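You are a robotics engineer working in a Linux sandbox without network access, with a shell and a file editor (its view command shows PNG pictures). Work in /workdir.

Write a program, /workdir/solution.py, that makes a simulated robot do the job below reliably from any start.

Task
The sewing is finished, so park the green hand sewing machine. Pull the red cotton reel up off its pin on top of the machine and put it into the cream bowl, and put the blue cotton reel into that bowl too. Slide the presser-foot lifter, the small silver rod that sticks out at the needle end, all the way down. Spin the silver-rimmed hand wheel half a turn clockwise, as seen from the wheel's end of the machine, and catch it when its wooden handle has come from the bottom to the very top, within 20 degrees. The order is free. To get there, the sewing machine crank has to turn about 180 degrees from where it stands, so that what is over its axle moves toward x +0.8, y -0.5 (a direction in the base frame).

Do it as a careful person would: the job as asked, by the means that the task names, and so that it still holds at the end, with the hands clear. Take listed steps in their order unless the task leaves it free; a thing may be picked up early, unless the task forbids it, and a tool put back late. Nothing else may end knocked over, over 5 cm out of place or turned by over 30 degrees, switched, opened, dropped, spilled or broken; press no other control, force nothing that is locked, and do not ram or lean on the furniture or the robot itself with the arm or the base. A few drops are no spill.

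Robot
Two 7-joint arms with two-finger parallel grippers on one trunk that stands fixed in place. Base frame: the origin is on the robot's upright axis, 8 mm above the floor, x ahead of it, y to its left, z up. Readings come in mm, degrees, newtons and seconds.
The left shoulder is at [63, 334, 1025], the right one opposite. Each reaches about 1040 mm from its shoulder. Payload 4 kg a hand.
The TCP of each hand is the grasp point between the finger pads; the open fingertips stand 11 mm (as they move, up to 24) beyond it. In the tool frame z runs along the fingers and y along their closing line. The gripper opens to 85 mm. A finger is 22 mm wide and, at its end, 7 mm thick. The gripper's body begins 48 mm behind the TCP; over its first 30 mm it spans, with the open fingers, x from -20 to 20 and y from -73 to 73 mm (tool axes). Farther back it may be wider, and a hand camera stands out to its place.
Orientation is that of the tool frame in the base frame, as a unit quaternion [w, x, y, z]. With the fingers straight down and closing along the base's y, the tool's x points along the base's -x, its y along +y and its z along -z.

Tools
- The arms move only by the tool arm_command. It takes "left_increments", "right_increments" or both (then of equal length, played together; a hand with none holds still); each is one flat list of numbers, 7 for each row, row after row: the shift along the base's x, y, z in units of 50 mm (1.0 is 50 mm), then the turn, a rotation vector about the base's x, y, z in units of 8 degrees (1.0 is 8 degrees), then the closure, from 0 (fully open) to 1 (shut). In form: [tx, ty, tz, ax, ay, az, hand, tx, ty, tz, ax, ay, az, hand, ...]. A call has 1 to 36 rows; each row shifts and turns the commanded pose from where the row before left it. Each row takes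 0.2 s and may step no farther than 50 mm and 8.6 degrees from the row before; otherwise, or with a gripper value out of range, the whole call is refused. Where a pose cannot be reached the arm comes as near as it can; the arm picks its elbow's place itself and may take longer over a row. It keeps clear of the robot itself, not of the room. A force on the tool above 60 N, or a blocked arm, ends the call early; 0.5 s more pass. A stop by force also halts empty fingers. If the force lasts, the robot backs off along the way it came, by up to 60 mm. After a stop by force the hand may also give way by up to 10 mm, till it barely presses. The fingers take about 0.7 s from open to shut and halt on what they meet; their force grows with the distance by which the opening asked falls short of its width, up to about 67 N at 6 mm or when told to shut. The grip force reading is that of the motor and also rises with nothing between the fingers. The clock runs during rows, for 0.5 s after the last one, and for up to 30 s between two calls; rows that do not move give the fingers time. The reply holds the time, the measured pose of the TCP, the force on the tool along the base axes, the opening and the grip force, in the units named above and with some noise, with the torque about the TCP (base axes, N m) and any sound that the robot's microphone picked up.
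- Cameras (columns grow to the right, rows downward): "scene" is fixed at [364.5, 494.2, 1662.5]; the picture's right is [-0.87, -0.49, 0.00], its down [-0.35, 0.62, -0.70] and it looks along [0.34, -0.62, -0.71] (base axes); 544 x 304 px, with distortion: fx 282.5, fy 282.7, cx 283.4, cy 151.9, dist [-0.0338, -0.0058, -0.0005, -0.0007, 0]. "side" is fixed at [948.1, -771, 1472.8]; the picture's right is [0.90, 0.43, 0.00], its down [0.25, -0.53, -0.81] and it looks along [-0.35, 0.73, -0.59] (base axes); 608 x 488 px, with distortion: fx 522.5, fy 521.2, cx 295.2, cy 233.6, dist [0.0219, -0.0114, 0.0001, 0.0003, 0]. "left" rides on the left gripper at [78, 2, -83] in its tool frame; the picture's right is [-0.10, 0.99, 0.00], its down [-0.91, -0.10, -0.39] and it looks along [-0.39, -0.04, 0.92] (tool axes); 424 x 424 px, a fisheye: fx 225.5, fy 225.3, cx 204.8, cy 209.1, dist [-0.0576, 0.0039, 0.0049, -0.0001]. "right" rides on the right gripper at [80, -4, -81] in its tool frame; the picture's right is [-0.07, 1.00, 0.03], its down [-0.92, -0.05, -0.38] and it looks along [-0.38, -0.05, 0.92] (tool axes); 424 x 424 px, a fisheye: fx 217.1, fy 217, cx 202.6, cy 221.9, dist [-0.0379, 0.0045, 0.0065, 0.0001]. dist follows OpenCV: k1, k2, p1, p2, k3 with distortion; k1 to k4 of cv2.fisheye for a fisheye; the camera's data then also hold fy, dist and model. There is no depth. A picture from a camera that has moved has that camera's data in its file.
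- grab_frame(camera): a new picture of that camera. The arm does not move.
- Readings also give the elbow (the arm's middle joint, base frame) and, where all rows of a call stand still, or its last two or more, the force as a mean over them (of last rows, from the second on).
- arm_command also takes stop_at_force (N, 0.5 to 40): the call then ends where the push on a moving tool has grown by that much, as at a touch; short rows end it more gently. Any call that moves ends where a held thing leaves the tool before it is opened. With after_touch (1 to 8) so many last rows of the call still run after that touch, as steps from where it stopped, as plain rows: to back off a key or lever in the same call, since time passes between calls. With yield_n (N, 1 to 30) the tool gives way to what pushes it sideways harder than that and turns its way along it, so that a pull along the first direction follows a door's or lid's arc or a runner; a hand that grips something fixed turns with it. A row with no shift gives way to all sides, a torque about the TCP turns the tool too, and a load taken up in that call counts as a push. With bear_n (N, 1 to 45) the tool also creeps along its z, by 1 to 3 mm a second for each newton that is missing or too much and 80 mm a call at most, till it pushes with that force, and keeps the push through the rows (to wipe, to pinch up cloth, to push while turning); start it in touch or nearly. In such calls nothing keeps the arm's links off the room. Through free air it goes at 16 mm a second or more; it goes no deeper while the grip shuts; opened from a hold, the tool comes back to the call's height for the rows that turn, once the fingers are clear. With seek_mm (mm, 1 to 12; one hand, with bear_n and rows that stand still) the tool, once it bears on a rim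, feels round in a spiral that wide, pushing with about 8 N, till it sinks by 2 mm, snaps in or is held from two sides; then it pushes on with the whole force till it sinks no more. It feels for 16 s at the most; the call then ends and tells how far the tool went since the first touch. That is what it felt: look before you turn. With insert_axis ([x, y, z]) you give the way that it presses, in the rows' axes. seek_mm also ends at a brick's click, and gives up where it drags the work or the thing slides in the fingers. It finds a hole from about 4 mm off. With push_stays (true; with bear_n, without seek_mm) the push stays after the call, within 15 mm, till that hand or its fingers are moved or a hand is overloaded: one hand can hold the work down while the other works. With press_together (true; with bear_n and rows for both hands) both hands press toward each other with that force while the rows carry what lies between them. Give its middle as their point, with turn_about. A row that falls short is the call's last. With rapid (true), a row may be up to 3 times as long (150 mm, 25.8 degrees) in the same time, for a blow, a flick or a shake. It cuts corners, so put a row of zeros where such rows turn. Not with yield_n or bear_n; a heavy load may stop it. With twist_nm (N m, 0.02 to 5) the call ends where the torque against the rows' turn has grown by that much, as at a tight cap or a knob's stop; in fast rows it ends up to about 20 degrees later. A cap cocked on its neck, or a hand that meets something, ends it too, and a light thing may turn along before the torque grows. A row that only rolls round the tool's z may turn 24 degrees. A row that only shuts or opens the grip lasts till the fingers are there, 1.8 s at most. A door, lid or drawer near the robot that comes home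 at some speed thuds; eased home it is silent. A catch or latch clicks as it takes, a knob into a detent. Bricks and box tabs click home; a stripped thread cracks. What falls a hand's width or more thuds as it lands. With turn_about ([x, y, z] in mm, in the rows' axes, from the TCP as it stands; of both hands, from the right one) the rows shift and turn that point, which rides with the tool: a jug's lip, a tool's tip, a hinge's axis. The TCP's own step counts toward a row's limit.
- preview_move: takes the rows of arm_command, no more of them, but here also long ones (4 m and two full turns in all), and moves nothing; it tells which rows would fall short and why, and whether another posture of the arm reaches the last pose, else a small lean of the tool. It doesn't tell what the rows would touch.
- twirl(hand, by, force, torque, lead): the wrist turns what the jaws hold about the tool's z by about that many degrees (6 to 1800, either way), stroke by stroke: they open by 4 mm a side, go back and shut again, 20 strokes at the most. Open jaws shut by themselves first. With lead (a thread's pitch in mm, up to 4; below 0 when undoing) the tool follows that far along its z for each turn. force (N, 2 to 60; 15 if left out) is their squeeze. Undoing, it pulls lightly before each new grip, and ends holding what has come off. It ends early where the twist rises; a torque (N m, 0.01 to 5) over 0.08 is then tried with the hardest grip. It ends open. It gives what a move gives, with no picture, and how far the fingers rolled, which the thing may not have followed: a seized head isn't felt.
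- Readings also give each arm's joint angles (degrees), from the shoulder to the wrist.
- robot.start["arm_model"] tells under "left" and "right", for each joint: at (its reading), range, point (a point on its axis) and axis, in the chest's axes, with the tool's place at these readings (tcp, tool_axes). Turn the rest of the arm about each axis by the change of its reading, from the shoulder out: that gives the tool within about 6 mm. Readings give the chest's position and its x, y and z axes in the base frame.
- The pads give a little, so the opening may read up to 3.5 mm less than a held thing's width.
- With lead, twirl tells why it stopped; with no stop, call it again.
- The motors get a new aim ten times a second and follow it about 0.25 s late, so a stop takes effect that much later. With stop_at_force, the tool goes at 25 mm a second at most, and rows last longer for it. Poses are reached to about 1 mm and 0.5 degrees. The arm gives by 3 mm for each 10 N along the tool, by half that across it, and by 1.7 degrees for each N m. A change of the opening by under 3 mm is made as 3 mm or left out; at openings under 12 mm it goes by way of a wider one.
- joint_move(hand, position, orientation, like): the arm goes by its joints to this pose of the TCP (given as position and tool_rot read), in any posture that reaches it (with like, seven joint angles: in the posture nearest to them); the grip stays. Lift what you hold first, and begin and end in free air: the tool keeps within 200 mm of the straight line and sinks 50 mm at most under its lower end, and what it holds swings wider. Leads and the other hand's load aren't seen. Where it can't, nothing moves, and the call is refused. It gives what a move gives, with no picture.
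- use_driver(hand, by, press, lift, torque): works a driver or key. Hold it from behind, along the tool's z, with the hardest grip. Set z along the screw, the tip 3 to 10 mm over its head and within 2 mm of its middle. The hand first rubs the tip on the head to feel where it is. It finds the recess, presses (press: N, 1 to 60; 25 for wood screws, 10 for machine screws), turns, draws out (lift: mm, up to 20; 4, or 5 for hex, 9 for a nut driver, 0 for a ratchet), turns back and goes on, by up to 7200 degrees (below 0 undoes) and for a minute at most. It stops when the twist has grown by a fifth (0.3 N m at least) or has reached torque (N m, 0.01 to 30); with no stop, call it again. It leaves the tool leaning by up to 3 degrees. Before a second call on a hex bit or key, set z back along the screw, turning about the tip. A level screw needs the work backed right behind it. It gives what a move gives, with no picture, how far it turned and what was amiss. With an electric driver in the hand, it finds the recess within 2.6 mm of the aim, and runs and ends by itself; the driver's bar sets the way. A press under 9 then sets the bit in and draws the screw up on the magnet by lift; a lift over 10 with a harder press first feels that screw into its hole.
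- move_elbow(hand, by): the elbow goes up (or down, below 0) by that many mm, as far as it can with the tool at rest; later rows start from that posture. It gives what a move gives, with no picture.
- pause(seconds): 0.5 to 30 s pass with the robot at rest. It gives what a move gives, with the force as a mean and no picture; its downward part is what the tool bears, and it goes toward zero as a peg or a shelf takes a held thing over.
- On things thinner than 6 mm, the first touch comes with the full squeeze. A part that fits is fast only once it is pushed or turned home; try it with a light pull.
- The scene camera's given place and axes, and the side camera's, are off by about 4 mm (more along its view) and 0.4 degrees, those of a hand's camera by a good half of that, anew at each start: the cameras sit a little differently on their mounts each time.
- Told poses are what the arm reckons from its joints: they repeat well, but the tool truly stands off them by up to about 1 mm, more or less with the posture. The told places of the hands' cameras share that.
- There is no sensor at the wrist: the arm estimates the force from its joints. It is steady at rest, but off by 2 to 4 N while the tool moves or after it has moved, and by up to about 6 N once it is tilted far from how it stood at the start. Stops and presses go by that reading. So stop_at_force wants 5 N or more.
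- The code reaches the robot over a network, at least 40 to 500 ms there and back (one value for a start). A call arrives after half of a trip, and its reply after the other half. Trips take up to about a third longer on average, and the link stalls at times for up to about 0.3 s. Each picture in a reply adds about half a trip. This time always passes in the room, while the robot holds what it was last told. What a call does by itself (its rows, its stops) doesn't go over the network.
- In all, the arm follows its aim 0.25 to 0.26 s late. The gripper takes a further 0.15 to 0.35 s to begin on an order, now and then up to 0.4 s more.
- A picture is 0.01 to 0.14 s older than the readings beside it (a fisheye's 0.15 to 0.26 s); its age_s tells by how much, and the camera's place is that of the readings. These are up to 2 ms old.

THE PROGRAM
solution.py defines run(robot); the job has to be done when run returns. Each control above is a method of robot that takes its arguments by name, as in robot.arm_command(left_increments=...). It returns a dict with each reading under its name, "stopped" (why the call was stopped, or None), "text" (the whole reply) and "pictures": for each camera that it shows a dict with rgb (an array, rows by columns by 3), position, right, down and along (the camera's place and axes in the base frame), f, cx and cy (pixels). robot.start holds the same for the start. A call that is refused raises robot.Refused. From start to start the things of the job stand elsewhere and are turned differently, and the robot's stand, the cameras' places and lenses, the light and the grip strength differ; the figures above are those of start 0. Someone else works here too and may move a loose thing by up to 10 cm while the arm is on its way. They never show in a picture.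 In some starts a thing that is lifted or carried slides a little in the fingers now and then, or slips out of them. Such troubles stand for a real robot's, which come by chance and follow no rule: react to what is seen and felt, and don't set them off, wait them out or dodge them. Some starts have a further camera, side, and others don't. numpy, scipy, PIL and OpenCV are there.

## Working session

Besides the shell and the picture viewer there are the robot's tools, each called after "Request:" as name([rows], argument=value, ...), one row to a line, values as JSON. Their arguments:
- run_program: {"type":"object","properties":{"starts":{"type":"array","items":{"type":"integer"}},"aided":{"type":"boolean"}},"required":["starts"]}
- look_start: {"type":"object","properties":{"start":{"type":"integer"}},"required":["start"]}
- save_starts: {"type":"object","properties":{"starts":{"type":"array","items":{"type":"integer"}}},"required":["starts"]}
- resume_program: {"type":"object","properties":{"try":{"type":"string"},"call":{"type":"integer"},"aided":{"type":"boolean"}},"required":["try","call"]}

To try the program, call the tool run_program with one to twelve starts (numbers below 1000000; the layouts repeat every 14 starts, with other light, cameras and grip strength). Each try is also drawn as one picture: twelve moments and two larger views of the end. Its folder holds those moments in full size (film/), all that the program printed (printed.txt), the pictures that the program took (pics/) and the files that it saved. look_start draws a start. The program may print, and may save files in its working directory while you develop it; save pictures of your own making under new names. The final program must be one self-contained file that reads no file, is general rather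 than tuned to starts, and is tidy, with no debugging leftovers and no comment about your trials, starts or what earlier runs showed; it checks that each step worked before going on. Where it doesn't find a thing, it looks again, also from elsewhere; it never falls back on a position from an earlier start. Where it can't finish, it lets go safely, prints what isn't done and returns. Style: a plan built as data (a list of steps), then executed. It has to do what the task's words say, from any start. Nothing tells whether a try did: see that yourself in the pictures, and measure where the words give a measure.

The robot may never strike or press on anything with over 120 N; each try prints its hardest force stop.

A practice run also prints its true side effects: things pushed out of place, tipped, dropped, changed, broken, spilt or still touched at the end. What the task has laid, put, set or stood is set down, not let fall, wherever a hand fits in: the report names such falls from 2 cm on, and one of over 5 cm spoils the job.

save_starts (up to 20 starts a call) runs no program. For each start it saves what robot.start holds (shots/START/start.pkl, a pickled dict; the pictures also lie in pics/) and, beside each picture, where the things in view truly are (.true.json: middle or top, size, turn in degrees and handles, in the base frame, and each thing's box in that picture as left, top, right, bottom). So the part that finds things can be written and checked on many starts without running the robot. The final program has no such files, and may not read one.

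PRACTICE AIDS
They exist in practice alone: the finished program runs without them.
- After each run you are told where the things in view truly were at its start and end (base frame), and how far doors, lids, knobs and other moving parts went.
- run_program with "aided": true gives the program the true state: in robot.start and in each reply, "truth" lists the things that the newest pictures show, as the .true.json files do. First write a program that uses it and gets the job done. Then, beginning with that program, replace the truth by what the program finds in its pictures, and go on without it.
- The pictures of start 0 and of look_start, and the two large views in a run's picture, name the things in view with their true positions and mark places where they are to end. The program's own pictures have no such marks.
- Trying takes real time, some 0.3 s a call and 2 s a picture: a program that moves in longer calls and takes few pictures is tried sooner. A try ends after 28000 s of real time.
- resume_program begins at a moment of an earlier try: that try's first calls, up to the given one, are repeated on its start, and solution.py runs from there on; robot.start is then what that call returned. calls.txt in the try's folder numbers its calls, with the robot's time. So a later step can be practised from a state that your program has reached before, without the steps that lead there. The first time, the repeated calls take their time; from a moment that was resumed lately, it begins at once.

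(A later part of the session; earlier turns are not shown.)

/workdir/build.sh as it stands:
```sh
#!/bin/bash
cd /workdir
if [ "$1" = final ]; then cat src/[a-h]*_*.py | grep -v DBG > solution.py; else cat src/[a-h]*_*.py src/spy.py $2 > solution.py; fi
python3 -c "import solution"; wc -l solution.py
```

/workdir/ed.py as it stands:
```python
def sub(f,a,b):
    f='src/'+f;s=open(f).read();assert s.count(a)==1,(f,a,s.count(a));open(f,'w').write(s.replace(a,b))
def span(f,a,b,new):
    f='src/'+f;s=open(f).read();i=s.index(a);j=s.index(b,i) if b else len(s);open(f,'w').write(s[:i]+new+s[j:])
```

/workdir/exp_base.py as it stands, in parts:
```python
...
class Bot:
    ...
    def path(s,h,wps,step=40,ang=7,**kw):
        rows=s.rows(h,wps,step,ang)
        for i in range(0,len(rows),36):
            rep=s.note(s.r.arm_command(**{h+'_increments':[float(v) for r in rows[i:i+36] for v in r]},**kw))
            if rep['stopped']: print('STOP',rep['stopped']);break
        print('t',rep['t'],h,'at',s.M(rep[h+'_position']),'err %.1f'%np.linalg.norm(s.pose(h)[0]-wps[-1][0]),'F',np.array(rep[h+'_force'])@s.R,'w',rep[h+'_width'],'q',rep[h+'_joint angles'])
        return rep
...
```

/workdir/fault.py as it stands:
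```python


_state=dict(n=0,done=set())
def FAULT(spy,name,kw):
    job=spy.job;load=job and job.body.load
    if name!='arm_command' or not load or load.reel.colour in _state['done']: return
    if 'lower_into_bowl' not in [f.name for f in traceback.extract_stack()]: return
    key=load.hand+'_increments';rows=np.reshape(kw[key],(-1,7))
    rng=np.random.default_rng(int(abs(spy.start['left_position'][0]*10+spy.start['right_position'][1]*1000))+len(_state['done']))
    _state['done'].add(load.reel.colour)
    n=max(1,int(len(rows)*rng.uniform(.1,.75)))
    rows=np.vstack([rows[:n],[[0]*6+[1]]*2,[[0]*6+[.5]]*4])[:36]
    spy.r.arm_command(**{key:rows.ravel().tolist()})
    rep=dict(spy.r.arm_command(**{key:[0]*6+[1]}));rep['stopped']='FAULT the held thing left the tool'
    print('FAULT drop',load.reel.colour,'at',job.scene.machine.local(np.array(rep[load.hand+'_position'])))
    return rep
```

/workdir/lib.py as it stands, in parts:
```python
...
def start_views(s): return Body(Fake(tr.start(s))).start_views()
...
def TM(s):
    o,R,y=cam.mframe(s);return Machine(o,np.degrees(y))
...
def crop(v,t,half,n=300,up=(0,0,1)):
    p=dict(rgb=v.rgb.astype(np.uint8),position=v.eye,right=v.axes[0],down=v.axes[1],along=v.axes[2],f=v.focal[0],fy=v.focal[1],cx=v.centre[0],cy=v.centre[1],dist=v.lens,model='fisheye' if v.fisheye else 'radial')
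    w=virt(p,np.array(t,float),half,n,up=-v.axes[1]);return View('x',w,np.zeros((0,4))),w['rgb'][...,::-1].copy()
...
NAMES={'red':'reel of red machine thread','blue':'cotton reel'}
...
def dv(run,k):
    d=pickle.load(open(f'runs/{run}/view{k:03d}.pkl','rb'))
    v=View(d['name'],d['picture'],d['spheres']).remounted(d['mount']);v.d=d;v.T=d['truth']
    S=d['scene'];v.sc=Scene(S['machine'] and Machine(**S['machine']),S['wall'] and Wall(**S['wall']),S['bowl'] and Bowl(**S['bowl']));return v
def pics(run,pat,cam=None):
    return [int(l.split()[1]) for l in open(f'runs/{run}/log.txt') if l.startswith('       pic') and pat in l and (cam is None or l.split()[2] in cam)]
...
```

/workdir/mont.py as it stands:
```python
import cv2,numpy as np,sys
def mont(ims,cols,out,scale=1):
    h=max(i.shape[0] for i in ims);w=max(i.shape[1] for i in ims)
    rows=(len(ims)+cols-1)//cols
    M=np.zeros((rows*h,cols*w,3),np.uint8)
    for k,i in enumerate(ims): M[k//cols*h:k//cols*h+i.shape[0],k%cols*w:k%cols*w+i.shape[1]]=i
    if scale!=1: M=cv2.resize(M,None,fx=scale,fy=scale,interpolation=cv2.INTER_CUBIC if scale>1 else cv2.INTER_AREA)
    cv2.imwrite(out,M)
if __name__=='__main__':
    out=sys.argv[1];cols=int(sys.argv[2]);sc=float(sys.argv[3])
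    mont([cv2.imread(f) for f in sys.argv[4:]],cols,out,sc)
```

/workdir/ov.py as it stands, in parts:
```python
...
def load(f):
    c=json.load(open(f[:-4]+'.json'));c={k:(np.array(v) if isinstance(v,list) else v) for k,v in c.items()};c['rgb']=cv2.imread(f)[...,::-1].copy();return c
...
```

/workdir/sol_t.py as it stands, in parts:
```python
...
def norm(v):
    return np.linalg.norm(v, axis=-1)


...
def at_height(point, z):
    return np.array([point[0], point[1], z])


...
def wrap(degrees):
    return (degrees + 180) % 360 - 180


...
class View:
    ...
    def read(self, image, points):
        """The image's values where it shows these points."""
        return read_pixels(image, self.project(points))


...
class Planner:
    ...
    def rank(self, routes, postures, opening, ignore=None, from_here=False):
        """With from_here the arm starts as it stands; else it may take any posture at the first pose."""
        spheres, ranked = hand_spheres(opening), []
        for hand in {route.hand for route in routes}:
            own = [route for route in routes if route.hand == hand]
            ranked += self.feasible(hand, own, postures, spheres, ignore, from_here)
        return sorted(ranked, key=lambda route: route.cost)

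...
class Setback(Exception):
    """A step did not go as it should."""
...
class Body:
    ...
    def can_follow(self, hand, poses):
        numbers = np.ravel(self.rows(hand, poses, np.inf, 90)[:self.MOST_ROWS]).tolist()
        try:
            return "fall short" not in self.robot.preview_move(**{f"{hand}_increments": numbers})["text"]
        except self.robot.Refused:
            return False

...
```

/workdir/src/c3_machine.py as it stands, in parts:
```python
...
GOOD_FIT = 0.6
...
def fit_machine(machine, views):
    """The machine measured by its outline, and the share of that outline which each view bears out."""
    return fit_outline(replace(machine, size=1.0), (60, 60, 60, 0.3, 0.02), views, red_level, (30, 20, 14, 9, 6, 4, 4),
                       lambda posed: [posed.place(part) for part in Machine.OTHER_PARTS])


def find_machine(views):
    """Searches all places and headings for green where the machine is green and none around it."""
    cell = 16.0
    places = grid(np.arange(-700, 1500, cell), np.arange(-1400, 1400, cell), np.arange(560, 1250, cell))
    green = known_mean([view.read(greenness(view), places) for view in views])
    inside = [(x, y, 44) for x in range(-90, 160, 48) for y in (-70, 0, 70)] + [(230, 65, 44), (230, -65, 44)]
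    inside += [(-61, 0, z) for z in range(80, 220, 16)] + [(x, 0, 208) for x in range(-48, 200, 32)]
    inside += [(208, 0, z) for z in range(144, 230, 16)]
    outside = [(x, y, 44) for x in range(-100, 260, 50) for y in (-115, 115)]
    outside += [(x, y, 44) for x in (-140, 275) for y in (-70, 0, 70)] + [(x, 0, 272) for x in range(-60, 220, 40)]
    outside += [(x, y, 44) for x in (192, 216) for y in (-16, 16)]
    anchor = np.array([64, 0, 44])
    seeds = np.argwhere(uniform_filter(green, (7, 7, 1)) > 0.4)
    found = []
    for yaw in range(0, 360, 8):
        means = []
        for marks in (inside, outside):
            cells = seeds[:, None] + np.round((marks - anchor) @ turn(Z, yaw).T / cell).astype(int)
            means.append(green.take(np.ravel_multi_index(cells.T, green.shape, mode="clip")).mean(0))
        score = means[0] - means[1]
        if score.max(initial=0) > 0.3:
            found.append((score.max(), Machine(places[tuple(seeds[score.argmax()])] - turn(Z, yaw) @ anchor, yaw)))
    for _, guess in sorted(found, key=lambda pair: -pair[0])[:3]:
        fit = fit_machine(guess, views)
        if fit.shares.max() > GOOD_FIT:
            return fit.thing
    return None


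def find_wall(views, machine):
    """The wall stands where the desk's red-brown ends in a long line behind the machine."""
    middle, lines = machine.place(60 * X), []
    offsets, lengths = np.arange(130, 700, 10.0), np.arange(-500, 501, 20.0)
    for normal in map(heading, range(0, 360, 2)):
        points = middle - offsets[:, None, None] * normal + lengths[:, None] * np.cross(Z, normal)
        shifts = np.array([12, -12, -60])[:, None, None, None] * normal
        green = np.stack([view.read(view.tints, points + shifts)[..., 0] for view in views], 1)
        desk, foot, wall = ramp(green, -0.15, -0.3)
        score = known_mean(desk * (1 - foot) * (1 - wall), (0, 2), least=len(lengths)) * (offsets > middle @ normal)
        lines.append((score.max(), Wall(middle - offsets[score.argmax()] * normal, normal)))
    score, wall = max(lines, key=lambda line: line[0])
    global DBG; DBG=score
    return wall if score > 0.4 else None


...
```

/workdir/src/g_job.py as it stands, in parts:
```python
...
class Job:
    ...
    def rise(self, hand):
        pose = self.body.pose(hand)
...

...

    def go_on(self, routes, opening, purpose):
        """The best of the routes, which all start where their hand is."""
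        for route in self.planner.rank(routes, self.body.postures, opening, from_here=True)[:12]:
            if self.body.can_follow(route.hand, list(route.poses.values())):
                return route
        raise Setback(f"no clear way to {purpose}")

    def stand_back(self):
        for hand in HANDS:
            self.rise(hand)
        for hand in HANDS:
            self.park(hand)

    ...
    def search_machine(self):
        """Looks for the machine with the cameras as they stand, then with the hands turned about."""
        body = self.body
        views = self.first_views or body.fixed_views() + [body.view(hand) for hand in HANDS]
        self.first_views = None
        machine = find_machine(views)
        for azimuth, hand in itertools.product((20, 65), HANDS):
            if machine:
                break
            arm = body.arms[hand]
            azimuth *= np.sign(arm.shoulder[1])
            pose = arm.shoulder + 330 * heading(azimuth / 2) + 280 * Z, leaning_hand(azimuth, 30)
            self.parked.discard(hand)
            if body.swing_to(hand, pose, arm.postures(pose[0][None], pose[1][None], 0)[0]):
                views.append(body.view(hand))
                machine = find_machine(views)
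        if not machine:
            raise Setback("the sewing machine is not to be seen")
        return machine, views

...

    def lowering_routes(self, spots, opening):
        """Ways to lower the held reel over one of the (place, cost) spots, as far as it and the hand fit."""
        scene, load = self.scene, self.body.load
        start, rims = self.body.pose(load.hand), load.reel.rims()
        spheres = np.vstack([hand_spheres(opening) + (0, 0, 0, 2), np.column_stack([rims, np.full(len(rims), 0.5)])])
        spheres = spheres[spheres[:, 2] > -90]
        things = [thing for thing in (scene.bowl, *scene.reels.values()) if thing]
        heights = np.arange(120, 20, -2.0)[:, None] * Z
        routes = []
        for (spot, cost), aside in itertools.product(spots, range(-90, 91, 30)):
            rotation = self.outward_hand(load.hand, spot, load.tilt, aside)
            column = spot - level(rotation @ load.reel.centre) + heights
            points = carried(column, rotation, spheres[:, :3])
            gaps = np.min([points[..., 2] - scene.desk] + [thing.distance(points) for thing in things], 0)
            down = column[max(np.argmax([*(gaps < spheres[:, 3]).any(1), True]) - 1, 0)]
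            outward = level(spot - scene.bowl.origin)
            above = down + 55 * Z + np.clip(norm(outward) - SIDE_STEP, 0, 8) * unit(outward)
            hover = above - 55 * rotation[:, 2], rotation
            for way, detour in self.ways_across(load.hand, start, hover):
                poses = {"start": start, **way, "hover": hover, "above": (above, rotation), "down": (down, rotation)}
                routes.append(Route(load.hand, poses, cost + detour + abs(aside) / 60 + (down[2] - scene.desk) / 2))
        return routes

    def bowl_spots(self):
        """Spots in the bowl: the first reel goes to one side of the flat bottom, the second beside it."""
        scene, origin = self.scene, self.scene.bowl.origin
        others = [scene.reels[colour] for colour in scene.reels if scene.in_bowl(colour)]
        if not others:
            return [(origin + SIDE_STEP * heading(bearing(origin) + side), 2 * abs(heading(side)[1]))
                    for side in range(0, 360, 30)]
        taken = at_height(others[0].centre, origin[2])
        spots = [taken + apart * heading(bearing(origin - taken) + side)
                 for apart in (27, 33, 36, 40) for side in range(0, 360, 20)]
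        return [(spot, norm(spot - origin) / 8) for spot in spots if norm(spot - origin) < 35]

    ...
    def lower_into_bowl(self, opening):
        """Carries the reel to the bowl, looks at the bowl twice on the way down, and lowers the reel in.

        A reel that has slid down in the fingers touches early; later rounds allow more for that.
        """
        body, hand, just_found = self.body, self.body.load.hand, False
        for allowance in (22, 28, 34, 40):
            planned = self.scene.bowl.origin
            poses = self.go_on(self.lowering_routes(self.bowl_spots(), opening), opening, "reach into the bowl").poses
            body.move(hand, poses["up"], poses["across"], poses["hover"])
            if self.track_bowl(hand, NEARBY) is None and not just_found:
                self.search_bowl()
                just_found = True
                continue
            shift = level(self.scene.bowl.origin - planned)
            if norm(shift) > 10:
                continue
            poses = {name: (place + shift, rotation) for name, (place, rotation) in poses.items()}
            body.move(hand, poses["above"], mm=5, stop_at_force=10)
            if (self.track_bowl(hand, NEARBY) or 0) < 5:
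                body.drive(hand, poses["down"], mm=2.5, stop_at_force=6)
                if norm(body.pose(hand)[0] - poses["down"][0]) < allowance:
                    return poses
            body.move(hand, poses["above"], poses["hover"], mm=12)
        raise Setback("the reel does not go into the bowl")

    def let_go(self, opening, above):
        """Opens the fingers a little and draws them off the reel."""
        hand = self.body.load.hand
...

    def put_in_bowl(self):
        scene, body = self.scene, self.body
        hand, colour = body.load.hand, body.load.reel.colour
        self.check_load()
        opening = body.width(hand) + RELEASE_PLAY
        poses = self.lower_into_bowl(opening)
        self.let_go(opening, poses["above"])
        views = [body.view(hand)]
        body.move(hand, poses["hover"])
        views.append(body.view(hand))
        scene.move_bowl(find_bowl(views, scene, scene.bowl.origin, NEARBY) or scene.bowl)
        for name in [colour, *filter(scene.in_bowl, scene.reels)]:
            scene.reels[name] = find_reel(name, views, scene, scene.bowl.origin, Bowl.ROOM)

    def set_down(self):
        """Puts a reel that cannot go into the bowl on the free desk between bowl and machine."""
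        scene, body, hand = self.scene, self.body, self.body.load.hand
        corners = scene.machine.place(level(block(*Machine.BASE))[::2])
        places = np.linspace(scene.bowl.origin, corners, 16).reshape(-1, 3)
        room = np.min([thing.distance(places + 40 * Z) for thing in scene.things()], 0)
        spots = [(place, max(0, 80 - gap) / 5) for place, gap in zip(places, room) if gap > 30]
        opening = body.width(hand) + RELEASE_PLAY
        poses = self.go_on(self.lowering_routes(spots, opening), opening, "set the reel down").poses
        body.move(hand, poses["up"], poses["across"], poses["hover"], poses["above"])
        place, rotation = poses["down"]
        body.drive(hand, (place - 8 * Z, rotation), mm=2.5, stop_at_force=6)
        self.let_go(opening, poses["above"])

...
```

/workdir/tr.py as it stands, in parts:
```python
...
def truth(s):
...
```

Request:
run_program(starts=[0,3,9,12], aided=true)

```text
start 0: the program ran to its end; ended at 454 s after 209 calls; force stops 0; side effects: none; picture: runs/013_start0/film.png
truly, at the start (base frame, mm): reel of red machine thread middle [772.0, -255.0, 1005.0], turned -30.0 degrees; sugar basin middle [658.0, 193.0, 777.0], turned -152.0 degrees; cotton reel middle [640.0, -54.0, 772.0], turned -18.0 degrees; presser foot lifter middle [906.0, -71.0, 873.0], slid to 0.2 (shut 0.0, open 27.0); sewing machine crank middle [696.0, -374.0, 950.0], turned to 0.0 degrees (shut 0.0, open 360.0)
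truly, at the end (base frame, mm): reel of red machine thread middle [675.0, 191.0, 779.0], turned 8.0 degrees; sugar basin middle [659.0, 193.0, 777.0], turned -152.0 degrees; cotton reel middle [646.0, 195.0, 777.0], turned 3.0 degrees; presser foot lifter middle [906.0, -71.0, 846.0], slid to 27.0 (shut 0.0, open 27.0); sewing machine crank middle [696.0, -374.0, 963.0], turned to 179.0 degrees (shut 0.0, open 360.0)
truly, parts that move: presser foot lifter slides from 0 (shut) to 27 (open) mm: 0.2 at the start, -0 to 27 on the way, 27 at the end; sewing machine crank turns from 0 (shut) to 360 (open) degrees: 0 at the start, 0 to 179 on the way, 179 at the end; needle bar slides from 0 (shut) to 30 (open) mm: 2 at the start, 2 to 27.7 on the way, 27.7 at the end; sewing table scrap drawer slides from 0 (shut) to 352 (open) mm: 52.6 at the start, 52.6 to 52.6 on the way, 52.6 at the end; sewing table button drawer slides from 0 (shut) to 352 (open) mm: 0 at the start, 0 to 0 on the way, 0 at the end; sewing table thread drawer slides from 0 (shut) to 352 (open) mm: 54.8 at the start, 54.8 to 54.8 on the way, 54.8 at the end
FAULT bowl belief [76.3 22.9  0. ]
put the red reel into the bowl: no clear way to reach into the bowl
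put the red reel into the bowl: no clear way to reach into the bowl
put the red reel into the bowl: no clear way to reach into the bowl
put the red reel into the bowl: no clear way to reach into the bowl
put the red reel into the bowl: no clear way to reach into the bowl
STOP 88 stopped in row 26 (right hand): the force on the tool changed by as much as was asked; the commanded pose now lies on the row's line, as far along as th
put the blue reel into the bowl: the close pictures do not fit the machine
FAULT blue belief [-14.5 -71.8   0. ]
FAULT bowl belief [-39.   76.1   0. ]
The sewing machine is parked.
cpu 61

start 3: the program ran to its end; ended at 330 s after 154 calls; force stops 0; side effects: none; picture: runs/013_start3/film.png
truly, at the start (base frame, mm): reel of red machine thread middle [656.0, 666.0, 1007.0], turned -6.0 degrees; sugar basin middle [241.0, 588.0, 778.0], turned 135.0 degrees; cotton reel middle [446.0, 554.0, 774.0], turned 84.0 degrees; presser foot lifter middle [477.0, 808.0, 874.0], slid to 0.2 (shut 0.0, open 27.0); sewing machine crank middle [771.0, 585.0, 951.0], turned to 0.0 degrees (shut 0.0, open 360.0)
truly, at the end (base frame, mm): reel of red machine thread middle [252.0, 578.0, 775.0], turned -58.0 degrees; sugar basin middle [241.0, 587.0, 778.0], turned 135.0 degrees; cotton reel middle [229.0, 599.0, 783.0], turned 27.0 degrees; presser foot lifter middle [477.0, 808.0, 847.0], slid to 27.0 (shut 0.0, open 27.0); sewing machine crank middle [771.0, 585.0, 964.0], turned to 177.7 degrees (shut 0.0, open 360.0)
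truly, parts that move: presser foot lifter slides from 0 (shut) to 27 (open) mm: 0.2 at the start, 0.2 to 27 on the way, 27 at the end; sewing machine crank turns from 0 (shut) to 360 (open) degrees: 0 at the start, 0 to 177.7 on the way, 177.7 at the end; needle bar slides from 0 (shut) to 30 (open) mm: 2 at the start, 2 to 27.6 on the way, 27.6 at the end; sewing table scrap drawer slides from 0 (shut) to 352 (open) mm: 0 at the start, 0 to 0 on the way, 0 at the end; sewing table thread drawer slides from 0 (shut) to 352 (open) mm: 0 at the start, 0 to 0 on the way, 0 at the end; sewing table button drawer slides from 0 (shut) to 352 (open) mm: 0 at the start, 0 to 0 on the way, 0 at the end
FAULT bowl belief [-54.8  59.2   0. ]
FAULT blue belief [-64.4  71.4   0. ]
FAULT bowl belief [ 31.5 -82.7   0. ]
The sewing machine is parked.
cpu 41

start 9: the program ran to its end; ended at 314 s after 151 calls; force stops 0; side effects: none; picture: runs/013_start9/film.png
truly, at the start (base frame, mm): reel of red machine thread middle [824.0, -81.0, 1012.0], turned -49.0 degrees; sugar basin middle [709.0, 253.0, 784.0], turned 18.0 degrees; cotton reel middle [698.0, 118.0, 779.0], turned -1.0 degrees; presser foot lifter middle [949.0, 109.0, 880.0], slid to 0.2 (shut 0.0, open 27.0); sewing machine crank middle [754.0, -203.0, 957.0], turned to 0.0 degrees (shut 0.0, open 360.0)
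truly, at the end (base frame, mm): reel of red machine thread middle [717.0, 255.0, 780.0], turned -26.0 degrees; sugar basin middle [704.0, 250.0, 784.0], turned 18.0 degrees; cotton reel middle [688.0, 244.0, 790.0], turned 41.0 degrees; presser foot lifter middle [949.0, 109.0, 853.0], slid to 27.0 (shut 0.0, open 27.0); sewing machine crank middle [753.0, -203.0, 969.0], turned to 178.0 degrees (shut 0.0, open 360.0)
truly, parts that move: presser foot lifter slides from 0 (shut) to 27 (open) mm: 0.2 at the start, 0.2 to 27 on the way, 27 at the end; sewing machine crank turns from 0 (shut) to 360 (open) degrees: 0 at the start, 0 to 178 on the way, 178 at the end; needle bar slides from 0 (shut) to 30 (open) mm: 2 at the start, 2 to 27.6 on the way, 27.6 at the end; sewing table button drawer slides from 0 (shut) to 352 (open) mm: 57.4 at the start, 57.4 to 57.4 on the way, 57.4 at the end; sewing table scrap drawer slides from 0 (shut) to 352 (open) mm: 0 at the start, 0 to 0 on the way, 0 at the end; sewing table thread drawer slides from 0 (shut) to 352 (open) mm: 0 at the start, 0 to 0 on the way, 0 at the end
FAULT bowl belief [ 26.7 -59.1   0. ]
FAULT blue belief [-64.1 -71.5   0. ]
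FAULT bowl belief [-70.1 -45.8   0. ]
The sewing machine is parked.
cpu 44

start 12: the program ran to its end; ended at 363 s after 159 calls; force stops 0; side effects: none; picture: runs/013_start12/film.png
truly, at the start (base frame, mm): reel of red machine thread middle [608.0, 436.0, 1018.0], turned 89.0 degrees; sugar basin middle [232.0, 611.0, 789.0], turned 26.0 degrees; cotton reel middle [392.0, 490.0, 785.0], turned 24.0 degrees; presser foot lifter middle [567.0, 660.0, 885.0], slid to 0.2 (shut 0.0, open 27.0); sewing machine crank middle [641.0, 299.0, 962.0], turned to 0.0 degrees (shut 0.0, open 360.0); needle bar middle [552.0, 636.0, 874.0], slid to 2.0 (shut 0.0, open 30.0)
truly, at the end (base frame, mm): reel of red machine thread middle [245.0, 602.0, 787.0], turned 85.0 degrees; sugar basin middle [232.0, 611.0, 789.0], turned 26.0 degrees; cotton reel middle [220.0, 619.0, 793.0], turned -45.0 degrees; presser foot lifter middle [567.0, 660.0, 858.0], slid to 27.0 (shut 0.0, open 27.0); sewing machine crank middle [641.0, 299.0, 975.0], turned to 176.9 degrees (shut 0.0, open 360.0)
truly, parts that move: presser foot lifter slides from 0 (shut) to 27 (open) mm: 0.2 at the start, 0.1 to 27 on the way, 27 at the end; sewing machine crank turns from 0 (shut) to 360 (open) degrees: 0 at the start, 0 to 176.9 on the way, 176.9 at the end; needle bar slides from 0 (shut) to 30 (open) mm: 2 at the start, 2 to 27.5 on the way, 27.5 at the end; sewing table scrap drawer slides from 0 (shut) to 352 (open) mm: 0 at the start, 0 to 0 on the way, 0 at the end; sewing table button drawer slides from 0 (shut) to 352 (open) mm: 0 at the start, 0 to 0 on the way, 0 at the end; sewing table thread drawer slides from 0 (shut) to 352 (open) mm: 32.8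 at the start, 32.8 to 32.8 on the way, 32.8 at the end
FAULT bowl belief [ 43.5 -49.6   0. ]
FAULT blue belief [-28.5 -92.    0. ]
FAULT bowl belief [75.9 35.6  0. ]
The sewing machine is parked.
cpu 49
```

```bash
cd /workdir && awk '/FAULT bowl/{f=1} f{print}' runs/013_start0/log.txt | head -42 | cut -c1-190; for s in 0 3 9 12; do echo $s; awk '/measure_lifter/{f=1} f{print}' runs/013_start$s/log.txt | head -16 | cut -c1-110; done
```

```text
FAULT bowl belief [76.3 22.9  0. ]
put the red reel into the bowl: no clear way to reach into the bowl
   64.1 arm r [-70.5  90.8 409. ] F [ 1.5 -1.4 -2.6] w 31.5 q [ 6 23  1 62 -1 71  1]
put the red reel into the bowl: no clear way to reach into the bowl
put the red reel into the bowl: no clear way to reach into the bowl
put the red reel into the bowl: no clear way to reach into the bowl
put the red reel into the bowl: no clear way to reach into the bowl
   82.3 arm r [257.6 204.1  92.4] F [ 0.5 -0.8 -2.2] w 31.5 q [29 61 -4 48  5 47 -1]
   88.3 arm r [264.4 207.7  37.3] F [-0.2 -1.1 -0.5] w 31.5 q [29 66 -4 49  5 42 -2]
STOP 88 stopped in row 26 (right hand): the force on the tool changed by as much as was asked; the commanded pose now lies on the row's line, as far along as the tool got
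   89.6 arm r [263.4 208.3  37.3] F [ 0.8 -1.3 -0.8] w 42.8 q [29 66 -4 49  5 41 -2]
   91.9 arm r [255.  203.7  92.5] F [ 0.1  0.6 -3.8] w 42.8 q [28 61 -4 49  5 46 -1]
   94.1 arm r [255.  203.9  92.1] F [ 0.1  0.6 -4. ] w 85.1 q [28 61 -4 49  5 46 -1]
       pic 7 scene ['survey', 'search_machine', 'fixed_views']
       pic 8 side ['survey', 'search_machine', 'fixed_views']
       pic 9 left ['attempt', 'survey', 'search_machine']
       pic 10 right ['attempt', 'survey', 'search_machine']
        fit_machine   (Machine(origin=([ 746.8, -200.4,  679.3]), yaw=(57.658563210196604), size=(1.0948860607802295)), ([31, 91, 10, 24], dtype=int32)) score 1.0 cpu 0.1
        find_wall   Wall(point=([1151.7, -157.8,  679.3]), normal=([-1.,  0.,  0.])) score 0.6 cpu 0.3
  105.1 arm r [113.3 182.  374.1] F [ 0.9 -1.2 -1. ] w 85.1 q [27 34 -6 56  4 66 -1]
  108.2 joi r [-291.9  231.   392.7] F [ 1.  -1.2  0.5] w 85.1 q [ 4 -2  5 97  0 85  1]
  113.0 joi l [218.5 271.7 371.2] F [2.8 0.8 0.5] w 85.1 q [ -1  26  -1  77 -38  66  80]
       pic 11 left ['survey', 'overview', 'look_at']
  119.8 joi l [224.9 557.4 392.8] F [ 1.  -1.  -0.1] w 85.1 q [ 3 -2  4 96  0 85  1]
  123.1 joi r [-117.   257.2  371.6] F [ 1.2 -1.  -2.3] w 85.1 q [ 34  -7  -2 118  27  39 -46]
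       pic 12 right ['survey', 'overview', 'look_at']
        fit_machine   (Machine(origin=([ 750.4, -208.9,  673.7]), yaw=(57.38001692108746), size=(1.0674239258332316)), ([16, 23, 29, 80, 11, 17], dtype=int32)) score 0.6 cpu 0.2
put the blue reel into the bowl: the close pictures do not fit the machine
       pic 13 scene ['survey', 'search_machine', 'fixed_views']
       pic 14 side ['survey', 'search_machine', 'fixed_views']
       pic 15 left ['attempt', 'survey', 'search_machine']
       pic 16 right ['attempt', 'survey', 'search_machine']
        fit_machine   (Machine(origin=([ 772.3, -256.1,  754.7]), yaw=(57.333082294608715), size=(0.9969238875902345)), ([97, 91,  0, 92], dtype=int32)) score 0.6 cpu 0.1
        find_wall   Wall(point=([1094.4, -215.9,  754.7]), normal=([-1.,  0.,  0.])) score 0.62 cpu 0.3
  135.8 arm l [276.7 665.  411.6] F [-0.1  0.5 -1.3] w 85.1 q [ 3 -2  4 86  0 95  1]
  137.7 arm r [-97.4 333.  411. ] F [ 0.6  0.4 -2.6] w 85.1 q [ 35 -10  -1 105  21  53 -37]
  141.2 joi r [-287.9  303.4  431.3] F [ 1.9 -0.2 -1.3] w 85.1 q [11 -1 12 82  0 99  1]
  145.3 joi l [235.5 295.4 408.5] F [ 1.7 -1.2  2.1] w 85.1 q [  5  30  -3  56 -30  76  63]
       pic 17 left ['survey', 'overview', 'look_at']
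  151.1 joi l [276.7 664.8 431.3] F [ 0.  -0.8 -0.6] w 85.1 q [ 1 -1  2 82  0 99  1]
  154.5 joi r [-136.8  279.   408.3] F [-1.7 -1.1 -1.8] w 85.1 q [ 18 -10  -2 105  10  50 -17]
       pic 18 right ['survey', 'overview', 'look_at']
0
       pic 38 left ['lower_lifter', 'grip_lifter', 'measure_lifter']
        find_lifter_drop   None score 0.63 cpu 0.0
  331.1 arm l [251.1  57.5 184.6] F [ 1.6 -1.1  2.6] w 46.0 q [  31   57   25   73 -126   29   26]
  335.0 arm l [251.3 -10.1 152.8] F [ 2.2 -1.6  0.5] w 46.0 q [  28   68   21   52 -111   21   10]
  336.6 arm l [251.1  -9.4 149. ] F [2.2 1.2 1.4] w 9.7 q [  28   68   21   53 -111   21   10]
  338.3 arm l [250.6 -10.5 153.6] F [ 3.2 -1.5  2.2] w 26.0 q [  28   68   21   53 -114   21   12]
  342.8 arm l [250.3 -11.1 111.6] F [ 3.  -2.6  4.9] w 26.5 q [  28   72   22   52 -121   22   18]
  344.1 arm l [250.2 -11.6 111.1] F [ 2.5 -0.9  8.6] w 26.5 q [  29   72   23   52 -120   23   16]
  345.8 arm l [250.9 -10.7 120.6] F [ 2.8 -1.6  1.1] w 26.0 q [  28   71   23   52 -117   22   13]
  348.1 arm l [250.4  34.5 142.4] F [ 2.1 -0.7  2.6] w 26.0 q [  31   64   26   67 -128   28   26]
  350.2 arm l [250.6  57.1 184.5] F [0.5 1.  2.2] w 26.0 q [  32   58   26   73 -127   29   27]
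  352.1 arm l [250.6  57.  184.3] F [0.5 1.1 2.2] w 84.9 q [  32   58   26   73 -127   29   27]
       pic 39 left ['attempt', 'lower_lifter', 'measure_lifter']
        find_lifter_drop   30.0 score 0.99 cpu 0.0
  356.9 arm l [232.4 165.5 412.3] F [ 2.7 -1.7  2.5] w 84.9 q [ 34  28  25  83 -83  25 -10]
  362.3 joi l [275.9 666.  431.4] F [ 1.3 -0.2 -0.8] w 84.9 q [10 -1 11 83  0 99  1]
3
       pic 23 left ['lower_lifter', 'grip_lifter', 'measure_lifter']
        find_lifter_drop   None score 0.62 cpu 0.0
  207.4 arm l [297.4  48.  179.7] F [1.8 2.  2. ] w 45.9 q [ -79   41    2  123 -115   62   60]
  211.2 arm l [260.4 -11.1 152.9] F [1.5 1.9 0.5] w 45.9 q [ -72   47    0  115 -122   58   60]
  212.7 arm l [260.4 -11.  152.6] F [1.8 1.9 0.4] w 9.6 q [ -72   47    0  115 -122   58   60]
  213.9 arm l [260.4 -11.  152.6] F [1.5 1.9 0.4] w 25.1 q [ -72   47    0  115 -122   58   60]
  217.9 arm l [260.2 -13.  116.7] F [0.5 0.5 4.4] w 25.7 q [ -72   52    0  114 -125   60   65]
  219.1 arm l [260.3 -13.  115.2] F [0.7 2.5 9.3] w 26.4 q [ -72   52    0  114 -125   61   65]
  220.2 arm l [260.4 -13.8 114.6] F [ 1.4  4.5 15.1] w 26.7 q [ -72   53    0  114 -125   61   66]
  222.2 arm l [260.8 -12.5 125.1] F [0.6 1.8 0. ] w 25.1 q [ -72   51    0  114 -124   60   63]
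  224.3 arm l [285.8  26.9 143.6] F [2.5 0.9 1.1] w 25.1 q [ -77   47    1  120 -119   62   64]
  226.3 arm l [298.   46.7 181.2] F [0.8 0.6 0. ] w 25.1 q [ -79   40    2  122 -114   62   60]
  228.1 arm l [298.   46.7 181.2] F [0.8 0.6 0. ] w 85.2 q [ -79   40    2  122 -114   62   60]
       pic 24 left ['attempt', 'lower_lifter', 'measure_lifter']
        find_lifter_drop   25.0 score 0.98 cpu 0.0
  232.3 arm l [298.9  65.8 413.2] F [1.  0.5 2.5] w 85.2 q [-78  11   5 110 -85  55  10]
9
       pic 23 left ['lower_lifter', 'grip_lifter', 'measure_lifter']
        find_lifter_drop   None score 0.84 cpu 0.0
  196.9 arm l [250.7  58.4 185. ] F [-1.5  2.8 -2.4] w 46.4 q [  14   57   24   72 -115   39   24]
  200.7 arm l [250.7 -10.1 152.7] F [-1.3  3.  -2.2] w 46.4 q [  14   67   24   54 -108   33   11]
  202.2 arm l [250.8  -9.2 149.6] F [-2.7  3.7 -2.4] w 9.5 q [  14   67   24   54 -108   33   11]
  203.6 arm l [250.6 -10.1 153.5] F [-2.   2.2 -2.2] w 25.8 q [  14   67   23   54 -109   34   11]
  207.7 arm l [250.2 -11.3 115.9] F [-1.2  0.5  3.9] w 26.2 q [  14   70   23   54 -114   34   17]
  208.9 arm l [250.2 -11.2 112.4] F [-2.6  1.1  4.9] w 26.2 q [  14   71   23   54 -115   34   18]
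  210.1 arm l [250.2 -11.6 112.1] F [-2.8  1.8  8.4] w 26.2 q [  14   71   23   54 -116   34   19]
  212.1 arm l [250.9  -9.8 121.7] F [-2.1  2.6 -2.1] w 25.8 q [  14   70   23   54 -113   34   15]
  214.3 arm l [250.5  35.5 142.6] F [-2.1  2.  -2.7] w 25.8 q [  14   63   23   67 -118   37   25]
  216.2 arm l [250.1  57.9 184. ] F [-2.6  2.7 -1.8] w 25.8 q [  14   57   24   72 -116   39   24]
  218.0 arm l [250.   57.8 183.9] F [-2.7  2.7 -2.1] w 85.1 q [  14   57   24   72 -116   39   24]
       pic 24 left ['attempt', 'lower_lifter', 'measure_lifter']
        find_lifter_drop   30.0 score 0.99 cpu 0.1
  222.4 arm l [214.  162.4 411.9] F [-1.2  2.4 -1.9] w 85.1 q [ 19  28  30  82 -85  40  -4]
12
       pic 25 left ['lower_lifter', 'grip_lifter', 'measure_lifter']
        find_lifter_drop   None score 0.62 cpu 0.0
  240.7 arm l [275.   56.8 182.2] F [-4.7 -1.3  1.1] w 46.4 q [-71  39  -3 115 -94  59  54]
  244.6 arm l [255.7 -10.4 152.5] F [-5.6 -0.7 -0.2] w 46.4 q [ -63   45   -5  110 -103   54   57]
  246.3 arm l [255.7 -10.2 152.1] F [-5.  -1.5 -0.4] w 9.5 q [ -63   45   -5  110 -103   54   56]
  247.6 arm l [255.7 -10.2 152.3] F [-5.7 -1.6 -0.1] w 25.2 q [ -63   45   -5  110 -103   54   56]
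  251.7 arm l [255.6 -11.3 115.7] F [-4.3 -2.8  5.8] w 25.2 q [ -63   50   -4  110 -106   56   63]
  253.0 arm l [255.7 -11.4 115.3] F [-6.1 -1.2 12.7] w 25.7 q [ -64   50   -5  110 -106   55   64]
  254.9 arm l [255.9  -9.7 124.4] F [-4.  -0.2  0.9] w 25.2 q [ -64   48   -5  110 -105   54   61]
  257.2 arm l [268.7  33.9 145. ] F [-5.1 -1.2  0.2] w 25.2 q [ -68   44   -3  114 -100   58   60]
  259.3 arm l [274.5  55.6 183. ] F [-5.3 -0.9  0.4] w 25.2 q [-70  39  -2 115 -94  59  54]
  261.0 arm l [274.3  55.6 182.9] F [-5.4 -0.9  0.4] w 85.2 q [-70  39  -2 115 -94  59  54]
       pic 26 left ['attempt', 'lower_lifter', 'measure_lifter']
        find_lifter_drop   27.0 score 0.97 cpu 0.1
  265.8 arm l [268.9  65.7 410.8] F [-5.  -0.7  0. ] w 85.2 q [-68  15   1 100 -74  66  10]
  270.6 joi l [-41.8 268.8 430.6] F [ 0.1 -1.  -0.4] w 85.2 q [-16  -1 -14  81   0 101   1]
```

```bash
cd /workdir && python3 - <<'E'
from ed import *
sub('c3_machine.py','''def find_machine(views):
    """Searches all places and headings for green where the machine is green and none around it."""
''','''def machine_guesses(views):
    """Searches all places and headings for green where the machine is green and none around it."""
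''')
span('c3_machine.py','    for _, guess in sorted(found','def find_wall','''    return [guess for _, guess in sorted(found, key=lambda pair: -pair[0])[:5]]


def find_machine(views, last_seen=None):
    """The machine as the views bear it out best, or None."""
    fits = [fit_machine(guess, views) for guess in [last_seen, *machine_guesses(views)] if guess]
    fits = [fit for fit in fits if fit.shares.max() > GOOD_FIT and abs(fit.thing.size - 1) < 0.08]
    return max(fits, key=lambda fit: fit.shares.sum()).thing if fits else None


''')
s=open('src/g_job.py').read()
s=s.replace('machine = find_machine(views)\n        for azimuth','machine = find_machine(views, self.scene.machine)\n        for azimuth')
open('src/g_job.py','w').write(s)
span('g_job.py','    def go_on(','    def stand_back','')
sub('g_job.py','''    def lowering_routes(self, spots, opening):
''','''    def lowering_routes(self, spots, opening, tilt):
''')
sub('g_job.py','spot, load.tilt, aside)','spot, tilt, aside)')
sub('g_job.py','''    def bowl_spots(self):
''','''    def way_down(self, spots, opening, purpose):
        """The poses of the best way to lower the held reel; it leans only where the arm cannot do without."""
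        body = self.body
        for lean in (0, 18, -18, 30):
            routes = self.lowering_routes(spots, opening, body.load.tilt + lean)
            for route in self.planner.rank(routes, body.postures, opening, from_here=True)[:12]:
                if body.can_follow(route.hand, list(route.poses.values())):
                    return route.poses
        raise Setback(f"no clear way to {purpose}")

    def bowl_spots(self):
''')
sub('g_job.py','''self.go_on(self.lowering_routes(self.bowl_spots(), opening), opening, "reach into the bowl").poses''','''self.way_down(self.bowl_spots(), opening, "reach into the bowl")''')
sub('g_job.py','''self.go_on(self.lowering_routes(spots, opening), opening, "set the reel down").poses''','''self.way_down(spots, opening, "set the reel down")''')
sub('g_job.py','''        self.let_go(opening, poses["above"])

    def stow_reel''','''        self.let_go(opening, poses["above"])
        self.rise(hand)

    def stow_reel''')
E
cat > t17.py <<'E'
from lib import *
import sys
S=[int(os.path.basename(p)) for p in glob.glob('shots/*')];S.sort();S=S[int(sys.argv[1])::2]
for drop in (None,'side'):
    bad=[];E=[];t=time.time()
    for s in S:
        vs=[v for v in start_views(s) if v.camera!=drop];m=find_machine(vs);T=TM(s)
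        if not m: bad.append((s,None));continue
        e=m.origin-T.origin;E.append([*e,wrap(m.yaw-T.yaw)])
        if norm(e)>20 or abs(E[-1][3])>3: bad.append((s,np.round(E[-1]),round(m.size,3)))
    print(drop,len(S),'max',np.abs(E).max(0),bad,'%.1fs each'%((time.time()-t)/len(S)),flush=True)
E
(timeout 560 python3 t17.py 0 & timeout 560 python3 t17.py 1; wait)
```

```text
None 30 max [ 5.1  4.6 10.8  0.4] [] 1.5s each
None 30 max [4.5 3.8 7.4 0.3] [] 1.5s each
side 30 max [ 6.4  5.6 12.6  0.4] [] 1.2s each
side 30 max [6.7 5.5 9.1 0.3] [] 1.3s each
```

```bash
cd /workdir && python3 - <<'E'
from lib import *
vs=[dv('013_start0',k) for k in (7,8,9,10)]
print(find_machine(vs),find_machine(vs,vs[0].sc.machine))
E
./build.sh dev fault.py
```

```text
Machine(origin=array([ 773.6, -254. ,  757.2]), yaw=np.float64(57.43622794617909), size=np.float64(0.9938662067937931)) Machine(origin=array([ 773.6, -254. ,  757.2]), yaw=np.float64(57.438334771072775), size=np.float64(0.9938811315474195))
1836 solution.py
```

Request:
run_program(starts=[0,2,4,8,11], aided=true)

```text
start 0: the program ran to its end; ended at 765 s after 383 calls; force stops 0; side effects: reel on the floor; machine reel was dropped, not set down; reel was dropped, not set down; picture: runs/014_start0/film.png
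truly, at the start (base frame, mm): reel of red machine thread middle [772.0, -255.0, 1005.0], turned -30.0 degrees; sugar basin middle [658.0, 193.0, 777.0], turned -152.0 degrees; cotton reel middle [640.0, -54.0, 772.0], turned -18.0 degrees; presser foot lifter middle [906.0, -71.0, 873.0], slid to 0.2 (shut 0.0, open 27.0); sewing machine crank middle [696.0, -374.0, 950.0], turned to 0.0 degrees (shut 0.0, open 360.0)
truly, at the end (base frame, mm): reel of red machine thread middle [663.0, 193.0, 770.0], turned 107.0 degrees; sugar basin middle [659.0, 194.0, 777.0], turned -152.0 degrees; cotton reel middle [407.0, -1083.0, 7.0], turned -31.0 degrees; presser foot lifter middle [906.0, -71.0, 846.0], slid to 27.0 (shut 0.0, open 27.0); sewing machine crank middle [696.0, -374.0, 963.0], turned to 180.8 degrees (shut 0.0, open 360.0)
truly, parts that move: presser foot lifter slides from 0 (shut) to 27 (open) mm: 0.2 at the start, -0 to 27 on the way, 27 at the end; sewing machine crank turns from 0 (shut) to 360 (open) degrees: 0 at the start, 0 to 180.8 on the way, 180.8 at the end; needle bar slides from 0 (shut) to 30 (open) mm: 2 at the start, 2 to 27.7 on the way, 27.7 at the end; sewing table scrap drawer slides from 0 (shut) to 352 (open) mm: 52.6 at the start, 52.6 to 52.6 on the way, 52.6 at the end; sewing table button drawer slides from 0 (shut) to 352 (open) mm: 0 at the start, 0 to 0 on the way, 0 at the end; sewing table thread drawer slides from 0 (shut) to 352 (open) mm: 54.8 at the start, 54.8 to 54.8 on the way, 54.8 at the end
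FAULT drop red at [108.2 133.4 272.7]
put the red reel into the bowl: FAULT the held thing left the tool
FAULT drop blue at [183.2 349.9 153. ]
put the blue reel into the bowl: FAULT the held thing left the tool
put the blue reel into the bowl: the blue reel is not to be seen
put the blue reel into the bowl: the blue reel is not to be seen
put the blue reel into the bowl: the blue reel is not to be seen
put the blue reel into the bowl: the blue reel is not to be seen
Not done: put the blue reel into the bowl
cpu 116

start 2: the program ran to its end; ended at 477 s after 230 calls; force stops 0; side effects: none; picture: runs/014_start2/film.png
truly, at the start (base frame, mm): reel of red machine thread middle [886.0, 340.0, 1007.0], turned -61.0 degrees; sugar basin middle [568.0, 484.0, 779.0], turned 57.0 degrees; cotton reel middle [656.0, 376.0, 774.0], turned 40.0 degrees; presser foot lifter middle [827.0, 560.0, 875.0], slid to 0.2 (shut 0.0, open 27.0); sewing machine crank middle [931.0, 206.0, 952.0], turned to 0.0 degrees (shut 0.0, open 360.0)
truly, at the end (base frame, mm): reel of red machine thread middle [581.0, 491.0, 772.0], turned 126.0 degrees; sugar basin middle [572.0, 484.0, 779.0], turned 57.0 degrees; cotton reel middle [550.0, 467.0, 793.0], turned 18.0 degrees; presser foot lifter middle [827.0, 560.0, 848.0], slid to 27.0 (shut 0.0, open 27.0); sewing machine crank middle [930.0, 206.0, 964.0], turned to 178.1 degrees (shut 0.0, open 360.0)
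truly, parts that move: presser foot lifter slides from 0 (shut) to 27 (open) mm: 0.2 at the start, -0 to 27 on the way, 27 at the end; sewing machine crank turns from 0 (shut) to 360 (open) degrees: 0 at the start, 0 to 178.1 on the way, 178.1 at the end; needle bar slides from 0 (shut) to 30 (open) mm: 2 at the start, 2 to 27.7 on the way, 27.6 at the end; sewing table button drawer slides from 0 (shut) to 352 (open) mm: 0 at the start, 0 to 0 on the way, 0 at the end; sewing table thread drawer slides from 0 (shut) to 352 (open) mm: 0 at the start, 0 to 0 on the way, 0 at the end
FAULT drop red at [136.1 142.3 243.1]
put the red reel into the bowl: FAULT the held thing left the tool
FAULT drop blue at [167.6 303.2 153.5]
put the blue reel into the bowl: FAULT the held thing left the tool
STOP 296 stopped in row 23 (left hand): the force on the tool changed by as much as was asked; the commanded pose now lies on the row's line, as far along as th
The sewing machine is parked.
cpu 58

start 4: the program ran to its end; ended at 490 s after 230 calls; force stops 0; side effects: none; picture: runs/014_start4/film.png
truly, at the start (base frame, mm): reel of red machine thread middle [858.0, 246.0, 1012.0], turned -58.0 degrees; sugar basin middle [546.0, 374.0, 783.0], turned 31.0 degrees; cotton reel middle [620.0, 276.0, 779.0], turned 33.0 degrees; presser foot lifter middle [796.0, 465.0, 879.0], slid to 0.2 (shut 0.0, open 27.0); sewing machine crank middle [904.0, 112.0, 956.0], turned to 0.0 degrees (shut 0.0, open 360.0); quilt patch middle [468.0, 558.0, 761.0], its own corners [[354.0, 554.0, 761.0], [469.0, 447.0, 763.0], [578.0, 561.0, 763.0], [462.0, 667.0, 762.0]], 100% lying open
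truly, at the end (base frame, mm): reel of red machine thread middle [556.0, 382.0, 777.0], turned 32.0 degrees; sugar basin middle [544.0, 374.0, 783.0], turned 31.0 degrees; cotton reel middle [531.0, 366.0, 787.0], turned 14.0 degrees; presser foot lifter middle [796.0, 465.0, 853.0], slid to 27.0 (shut 0.0, open 27.0); sewing machine crank middle [904.0, 112.0, 969.0], turned to 178.9 degrees (shut 0.0, open 360.0)
truly, parts that move: presser foot lifter slides from 0 (shut) to 27 (open) mm: 0.2 at the start, 0.2 to 27 on the way, 27 at the end; sewing machine crank turns from 0 (shut) to 360 (open) degrees: 0 at the start, 0 to 178.9 on the way, 178.9 at the end; needle bar slides from 0 (shut) to 30 (open) mm: 2 at the start, 2 to 27.8 on the way, 27.7 at the end; sewing table button drawer slides from 0 (shut) to 352 (open) mm: 0 at the start, 0 to 0 on the way, 0 at the end; sewing table scrap drawer slides from 0 (shut) to 352 (open) mm: 0 at the start, 0 to 0 on the way, 0 at the end; sewing table thread drawer slides from 0 (shut) to 352 (open) mm: 60.8 at the start, 60.8 to 60.8 on the way, 60.8 at the end
FAULT drop red at [161.2 157.7 218.7]
put the red reel into the bowl: FAULT the held thing left the tool
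FAULT drop blue at [123.7 240.9 135.5]
put the blue reel into the bowl: FAULT the held thing left the tool
The sewing machine is parked.
cpu 57

start 8: the program ran to its end; ended at 543 s after 238 calls; force stops 0; side effects: none; picture: runs/014_start8/film.png
truly, at the start (base frame, mm): reel of red machine thread middle [807.0, 307.0, 1023.0], turned 121.0 degrees; sugar basin middle [464.0, 527.0, 795.0], turned -136.0 degrees; cotton reel middle [587.0, 327.0, 790.0], turned 43.0 degrees; presser foot lifter middle [741.0, 525.0, 891.0], slid to 0.2 (shut 0.0, open 27.0); sewing machine crank middle [856.0, 175.0, 968.0], turned to 0.0 degrees (shut 0.0, open 360.0)
truly, at the end (base frame, mm): reel of red machine thread middle [471.0, 537.0, 788.0], turned -33.0 degrees; sugar basin middle [465.0, 528.0, 795.0], turned -136.0 degrees; cotton reel middle [443.0, 508.0, 815.0], turned 46.0 degrees; presser foot lifter middle [741.0, 525.0, 864.0], slid to 27.0 (shut 0.0, open 27.0); sewing machine crank middle [855.0, 175.0, 980.0], turned to 178.1 degrees (shut 0.0, open 360.0)
truly, parts that move: presser foot lifter slides from 0 (shut) to 27 (open) mm: 0.2 at the start, 0 to 27 on the way, 27 at the end; sewing machine crank turns from 0 (shut) to 360 (open) degrees: 0 at the start, 0 to 178.1 on the way, 178.1 at the end; needle bar slides from 0 (shut) to 30 (open) mm: 2 at the start, 2 to 27.8 on the way, 27.6 at the end; sewing table scrap drawer slides from 0 (shut) to 352 (open) mm: 0 at the start, 0 to 0 on the way, 0 at the end; sewing table button drawer slides from 0 (shut) to 352 (open) mm: 66.2 at the start, 66.2 to 66.2 on the way, 66.2 at the end; sewing table thread drawer slides from 0 (shut) to 352 (open) mm: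 0 at the start, 0 to 0 on the way, 0 at the end
FAULT drop red at [205.5 156.8 228.7]
put the red reel into the bowl: FAULT the held thing left the tool
FAULT drop blue at [228.  269.1 160.1]
put the blue reel into the bowl: FAULT the held thing left the tool
STOP 343 stopped in row 24 (left hand): the force on the tool changed by as much as was asked; the commanded pose now lies on the row's line, as far along as th
The sewing machine is parked.
cpu 61

start 11: the program ran to its end; ended at 480 s after 228 calls; force stops 0; side effects: none; picture: runs/014_start11/film.png
truly, at the start (base frame, mm): reel of red machine thread middle [835.0, 213.0, 1006.0], turned 178.0 degrees; sugar basin middle [498.0, 499.0, 778.0], turned -35.0 degrees; cotton reel middle [613.0, 274.0, 773.0], turned 41.0 degrees; presser foot lifter middle [801.0, 439.0, 874.0], slid to 0.2 (shut 0.0, open 27.0); sewing machine crank middle [864.0, 76.0, 951.0], turned to 0.0 degrees (shut 0.0, open 360.0)
truly, at the end (base frame, mm): reel of red machine thread middle [504.0, 508.0, 772.0], turned 140.0 degrees; sugar basin middle [498.0, 499.0, 778.0], turned -35.0 degrees; cotton reel middle [489.0, 479.0, 790.0], turned 1.0 degrees; presser foot lifter middle [801.0, 439.0, 847.0], slid to 27.0 (shut 0.0, open 27.0); sewing machine crank middle [864.0, 76.0, 963.0], turned to 179.2 degrees (shut 0.0, open 360.0)
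truly, parts that move: presser foot lifter slides from 0 (shut) to 27 (open) mm: 0.2 at the start, -0 to 27 on the way, 27 at the end; sewing machine crank turns from 0 (shut) to 360 (open) degrees: 0 at the start, -0.1 to 179.2 on the way, 179.2 at the end; needle bar slides from 0 (shut) to 30 (open) mm: 2 at the start, 2 to 27.7 on the way, 27.7 at the end; sewing table scrap drawer slides from 0 (shut) to 352 (open) mm: 32.2 at the start, 32.2 to 32.2 on the way, 32.2 at the end; sewing table button drawer slides from 0 (shut) to 352 (open) mm: 0 at the start, 0 to 0 on the way, 0 at the end; sewing table thread drawer slides from 0 (shut) to 352 (open) mm: 52.4 at the start, 52.4 to 52.4 on the way, 52.4 at the end
FAULT drop red at [ 42.8  38.4 325.4]
put the red reel into the bowl: FAULT the held thing left the tool
FAULT drop blue at [122.9 224.4 134.6]
put the blue reel into the bowl: FAULT the held thing left the tool
The sewing machine is parked.
cpu 60
```

```bash
cd /workdir && cat > t18.py <<'E'
from lib import *
import sys
ims=[]
for run in sys.argv[1:]:
    ks=pics(run,"'put_in_bowl']")
    for k in (ks[1],ks[-1]):
        v=dv(run,k);b=v.T['sugar basin'];ims.append(crop(v,b['centre'],75,260)[1])
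        print(run,k,[(c,np.array(v.T[n]['centre'])-at_height(b['centre'],b['foot_top_z'][0]),v.T[n]['tilt'],np.array(v.T[n]['foot_top_z'])-b['foot_top_z'][0]) for c,n in NAMES.items() if k==ks[-1] or c=='red'])
    k=pics(run,'confirm_machine',['side'])[-1];ims.append(crop(dv(run,k),b['centre'],75,260)[1])
mont(ims,6,'v/a.png')
E
python3 t18.py 014_start2 014_start4 014_start8 014_start11
```

```text
014_start2 20 [('red', array([ 7.,  3., 19.]), 90, array([-2., 40.]))]
014_start2 36 [('red', array([ 9.,  7., 19.]), 91, array([-2., 41.])), ('blue', array([-22., -17.,  40.]), 21, array([15., 66.]))]
014_start4 20 [('red', array([10.,  6., 19.]), 90, array([-2., 40.]))]
014_start4 36 [('red', array([12.,  8., 19.]), 90, array([-2., 40.])), ('blue', array([-13.,  -8.,  29.]), 1, array([ 8., 51.]))]
014_start8 24 [('red', array([ 6.,  8., 19.]), 90, array([-2., 40.]))]
014_start8 40 [('red', array([ 6.,  9., 19.]), 90, array([-2., 40.])), ('blue', array([-22., -20.,  46.]), 30, array([19., 73.]))]
014_start11 20 [('red', array([ 7.,  7., 19.]), 90, array([-2., 40.]))]
014_start11 36 [('red', array([ 6.,  9., 20.]), 92, array([-2., 41.])), ('blue', array([ -9., -20.,  38.]), 177, array([16., 60.]))]
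```

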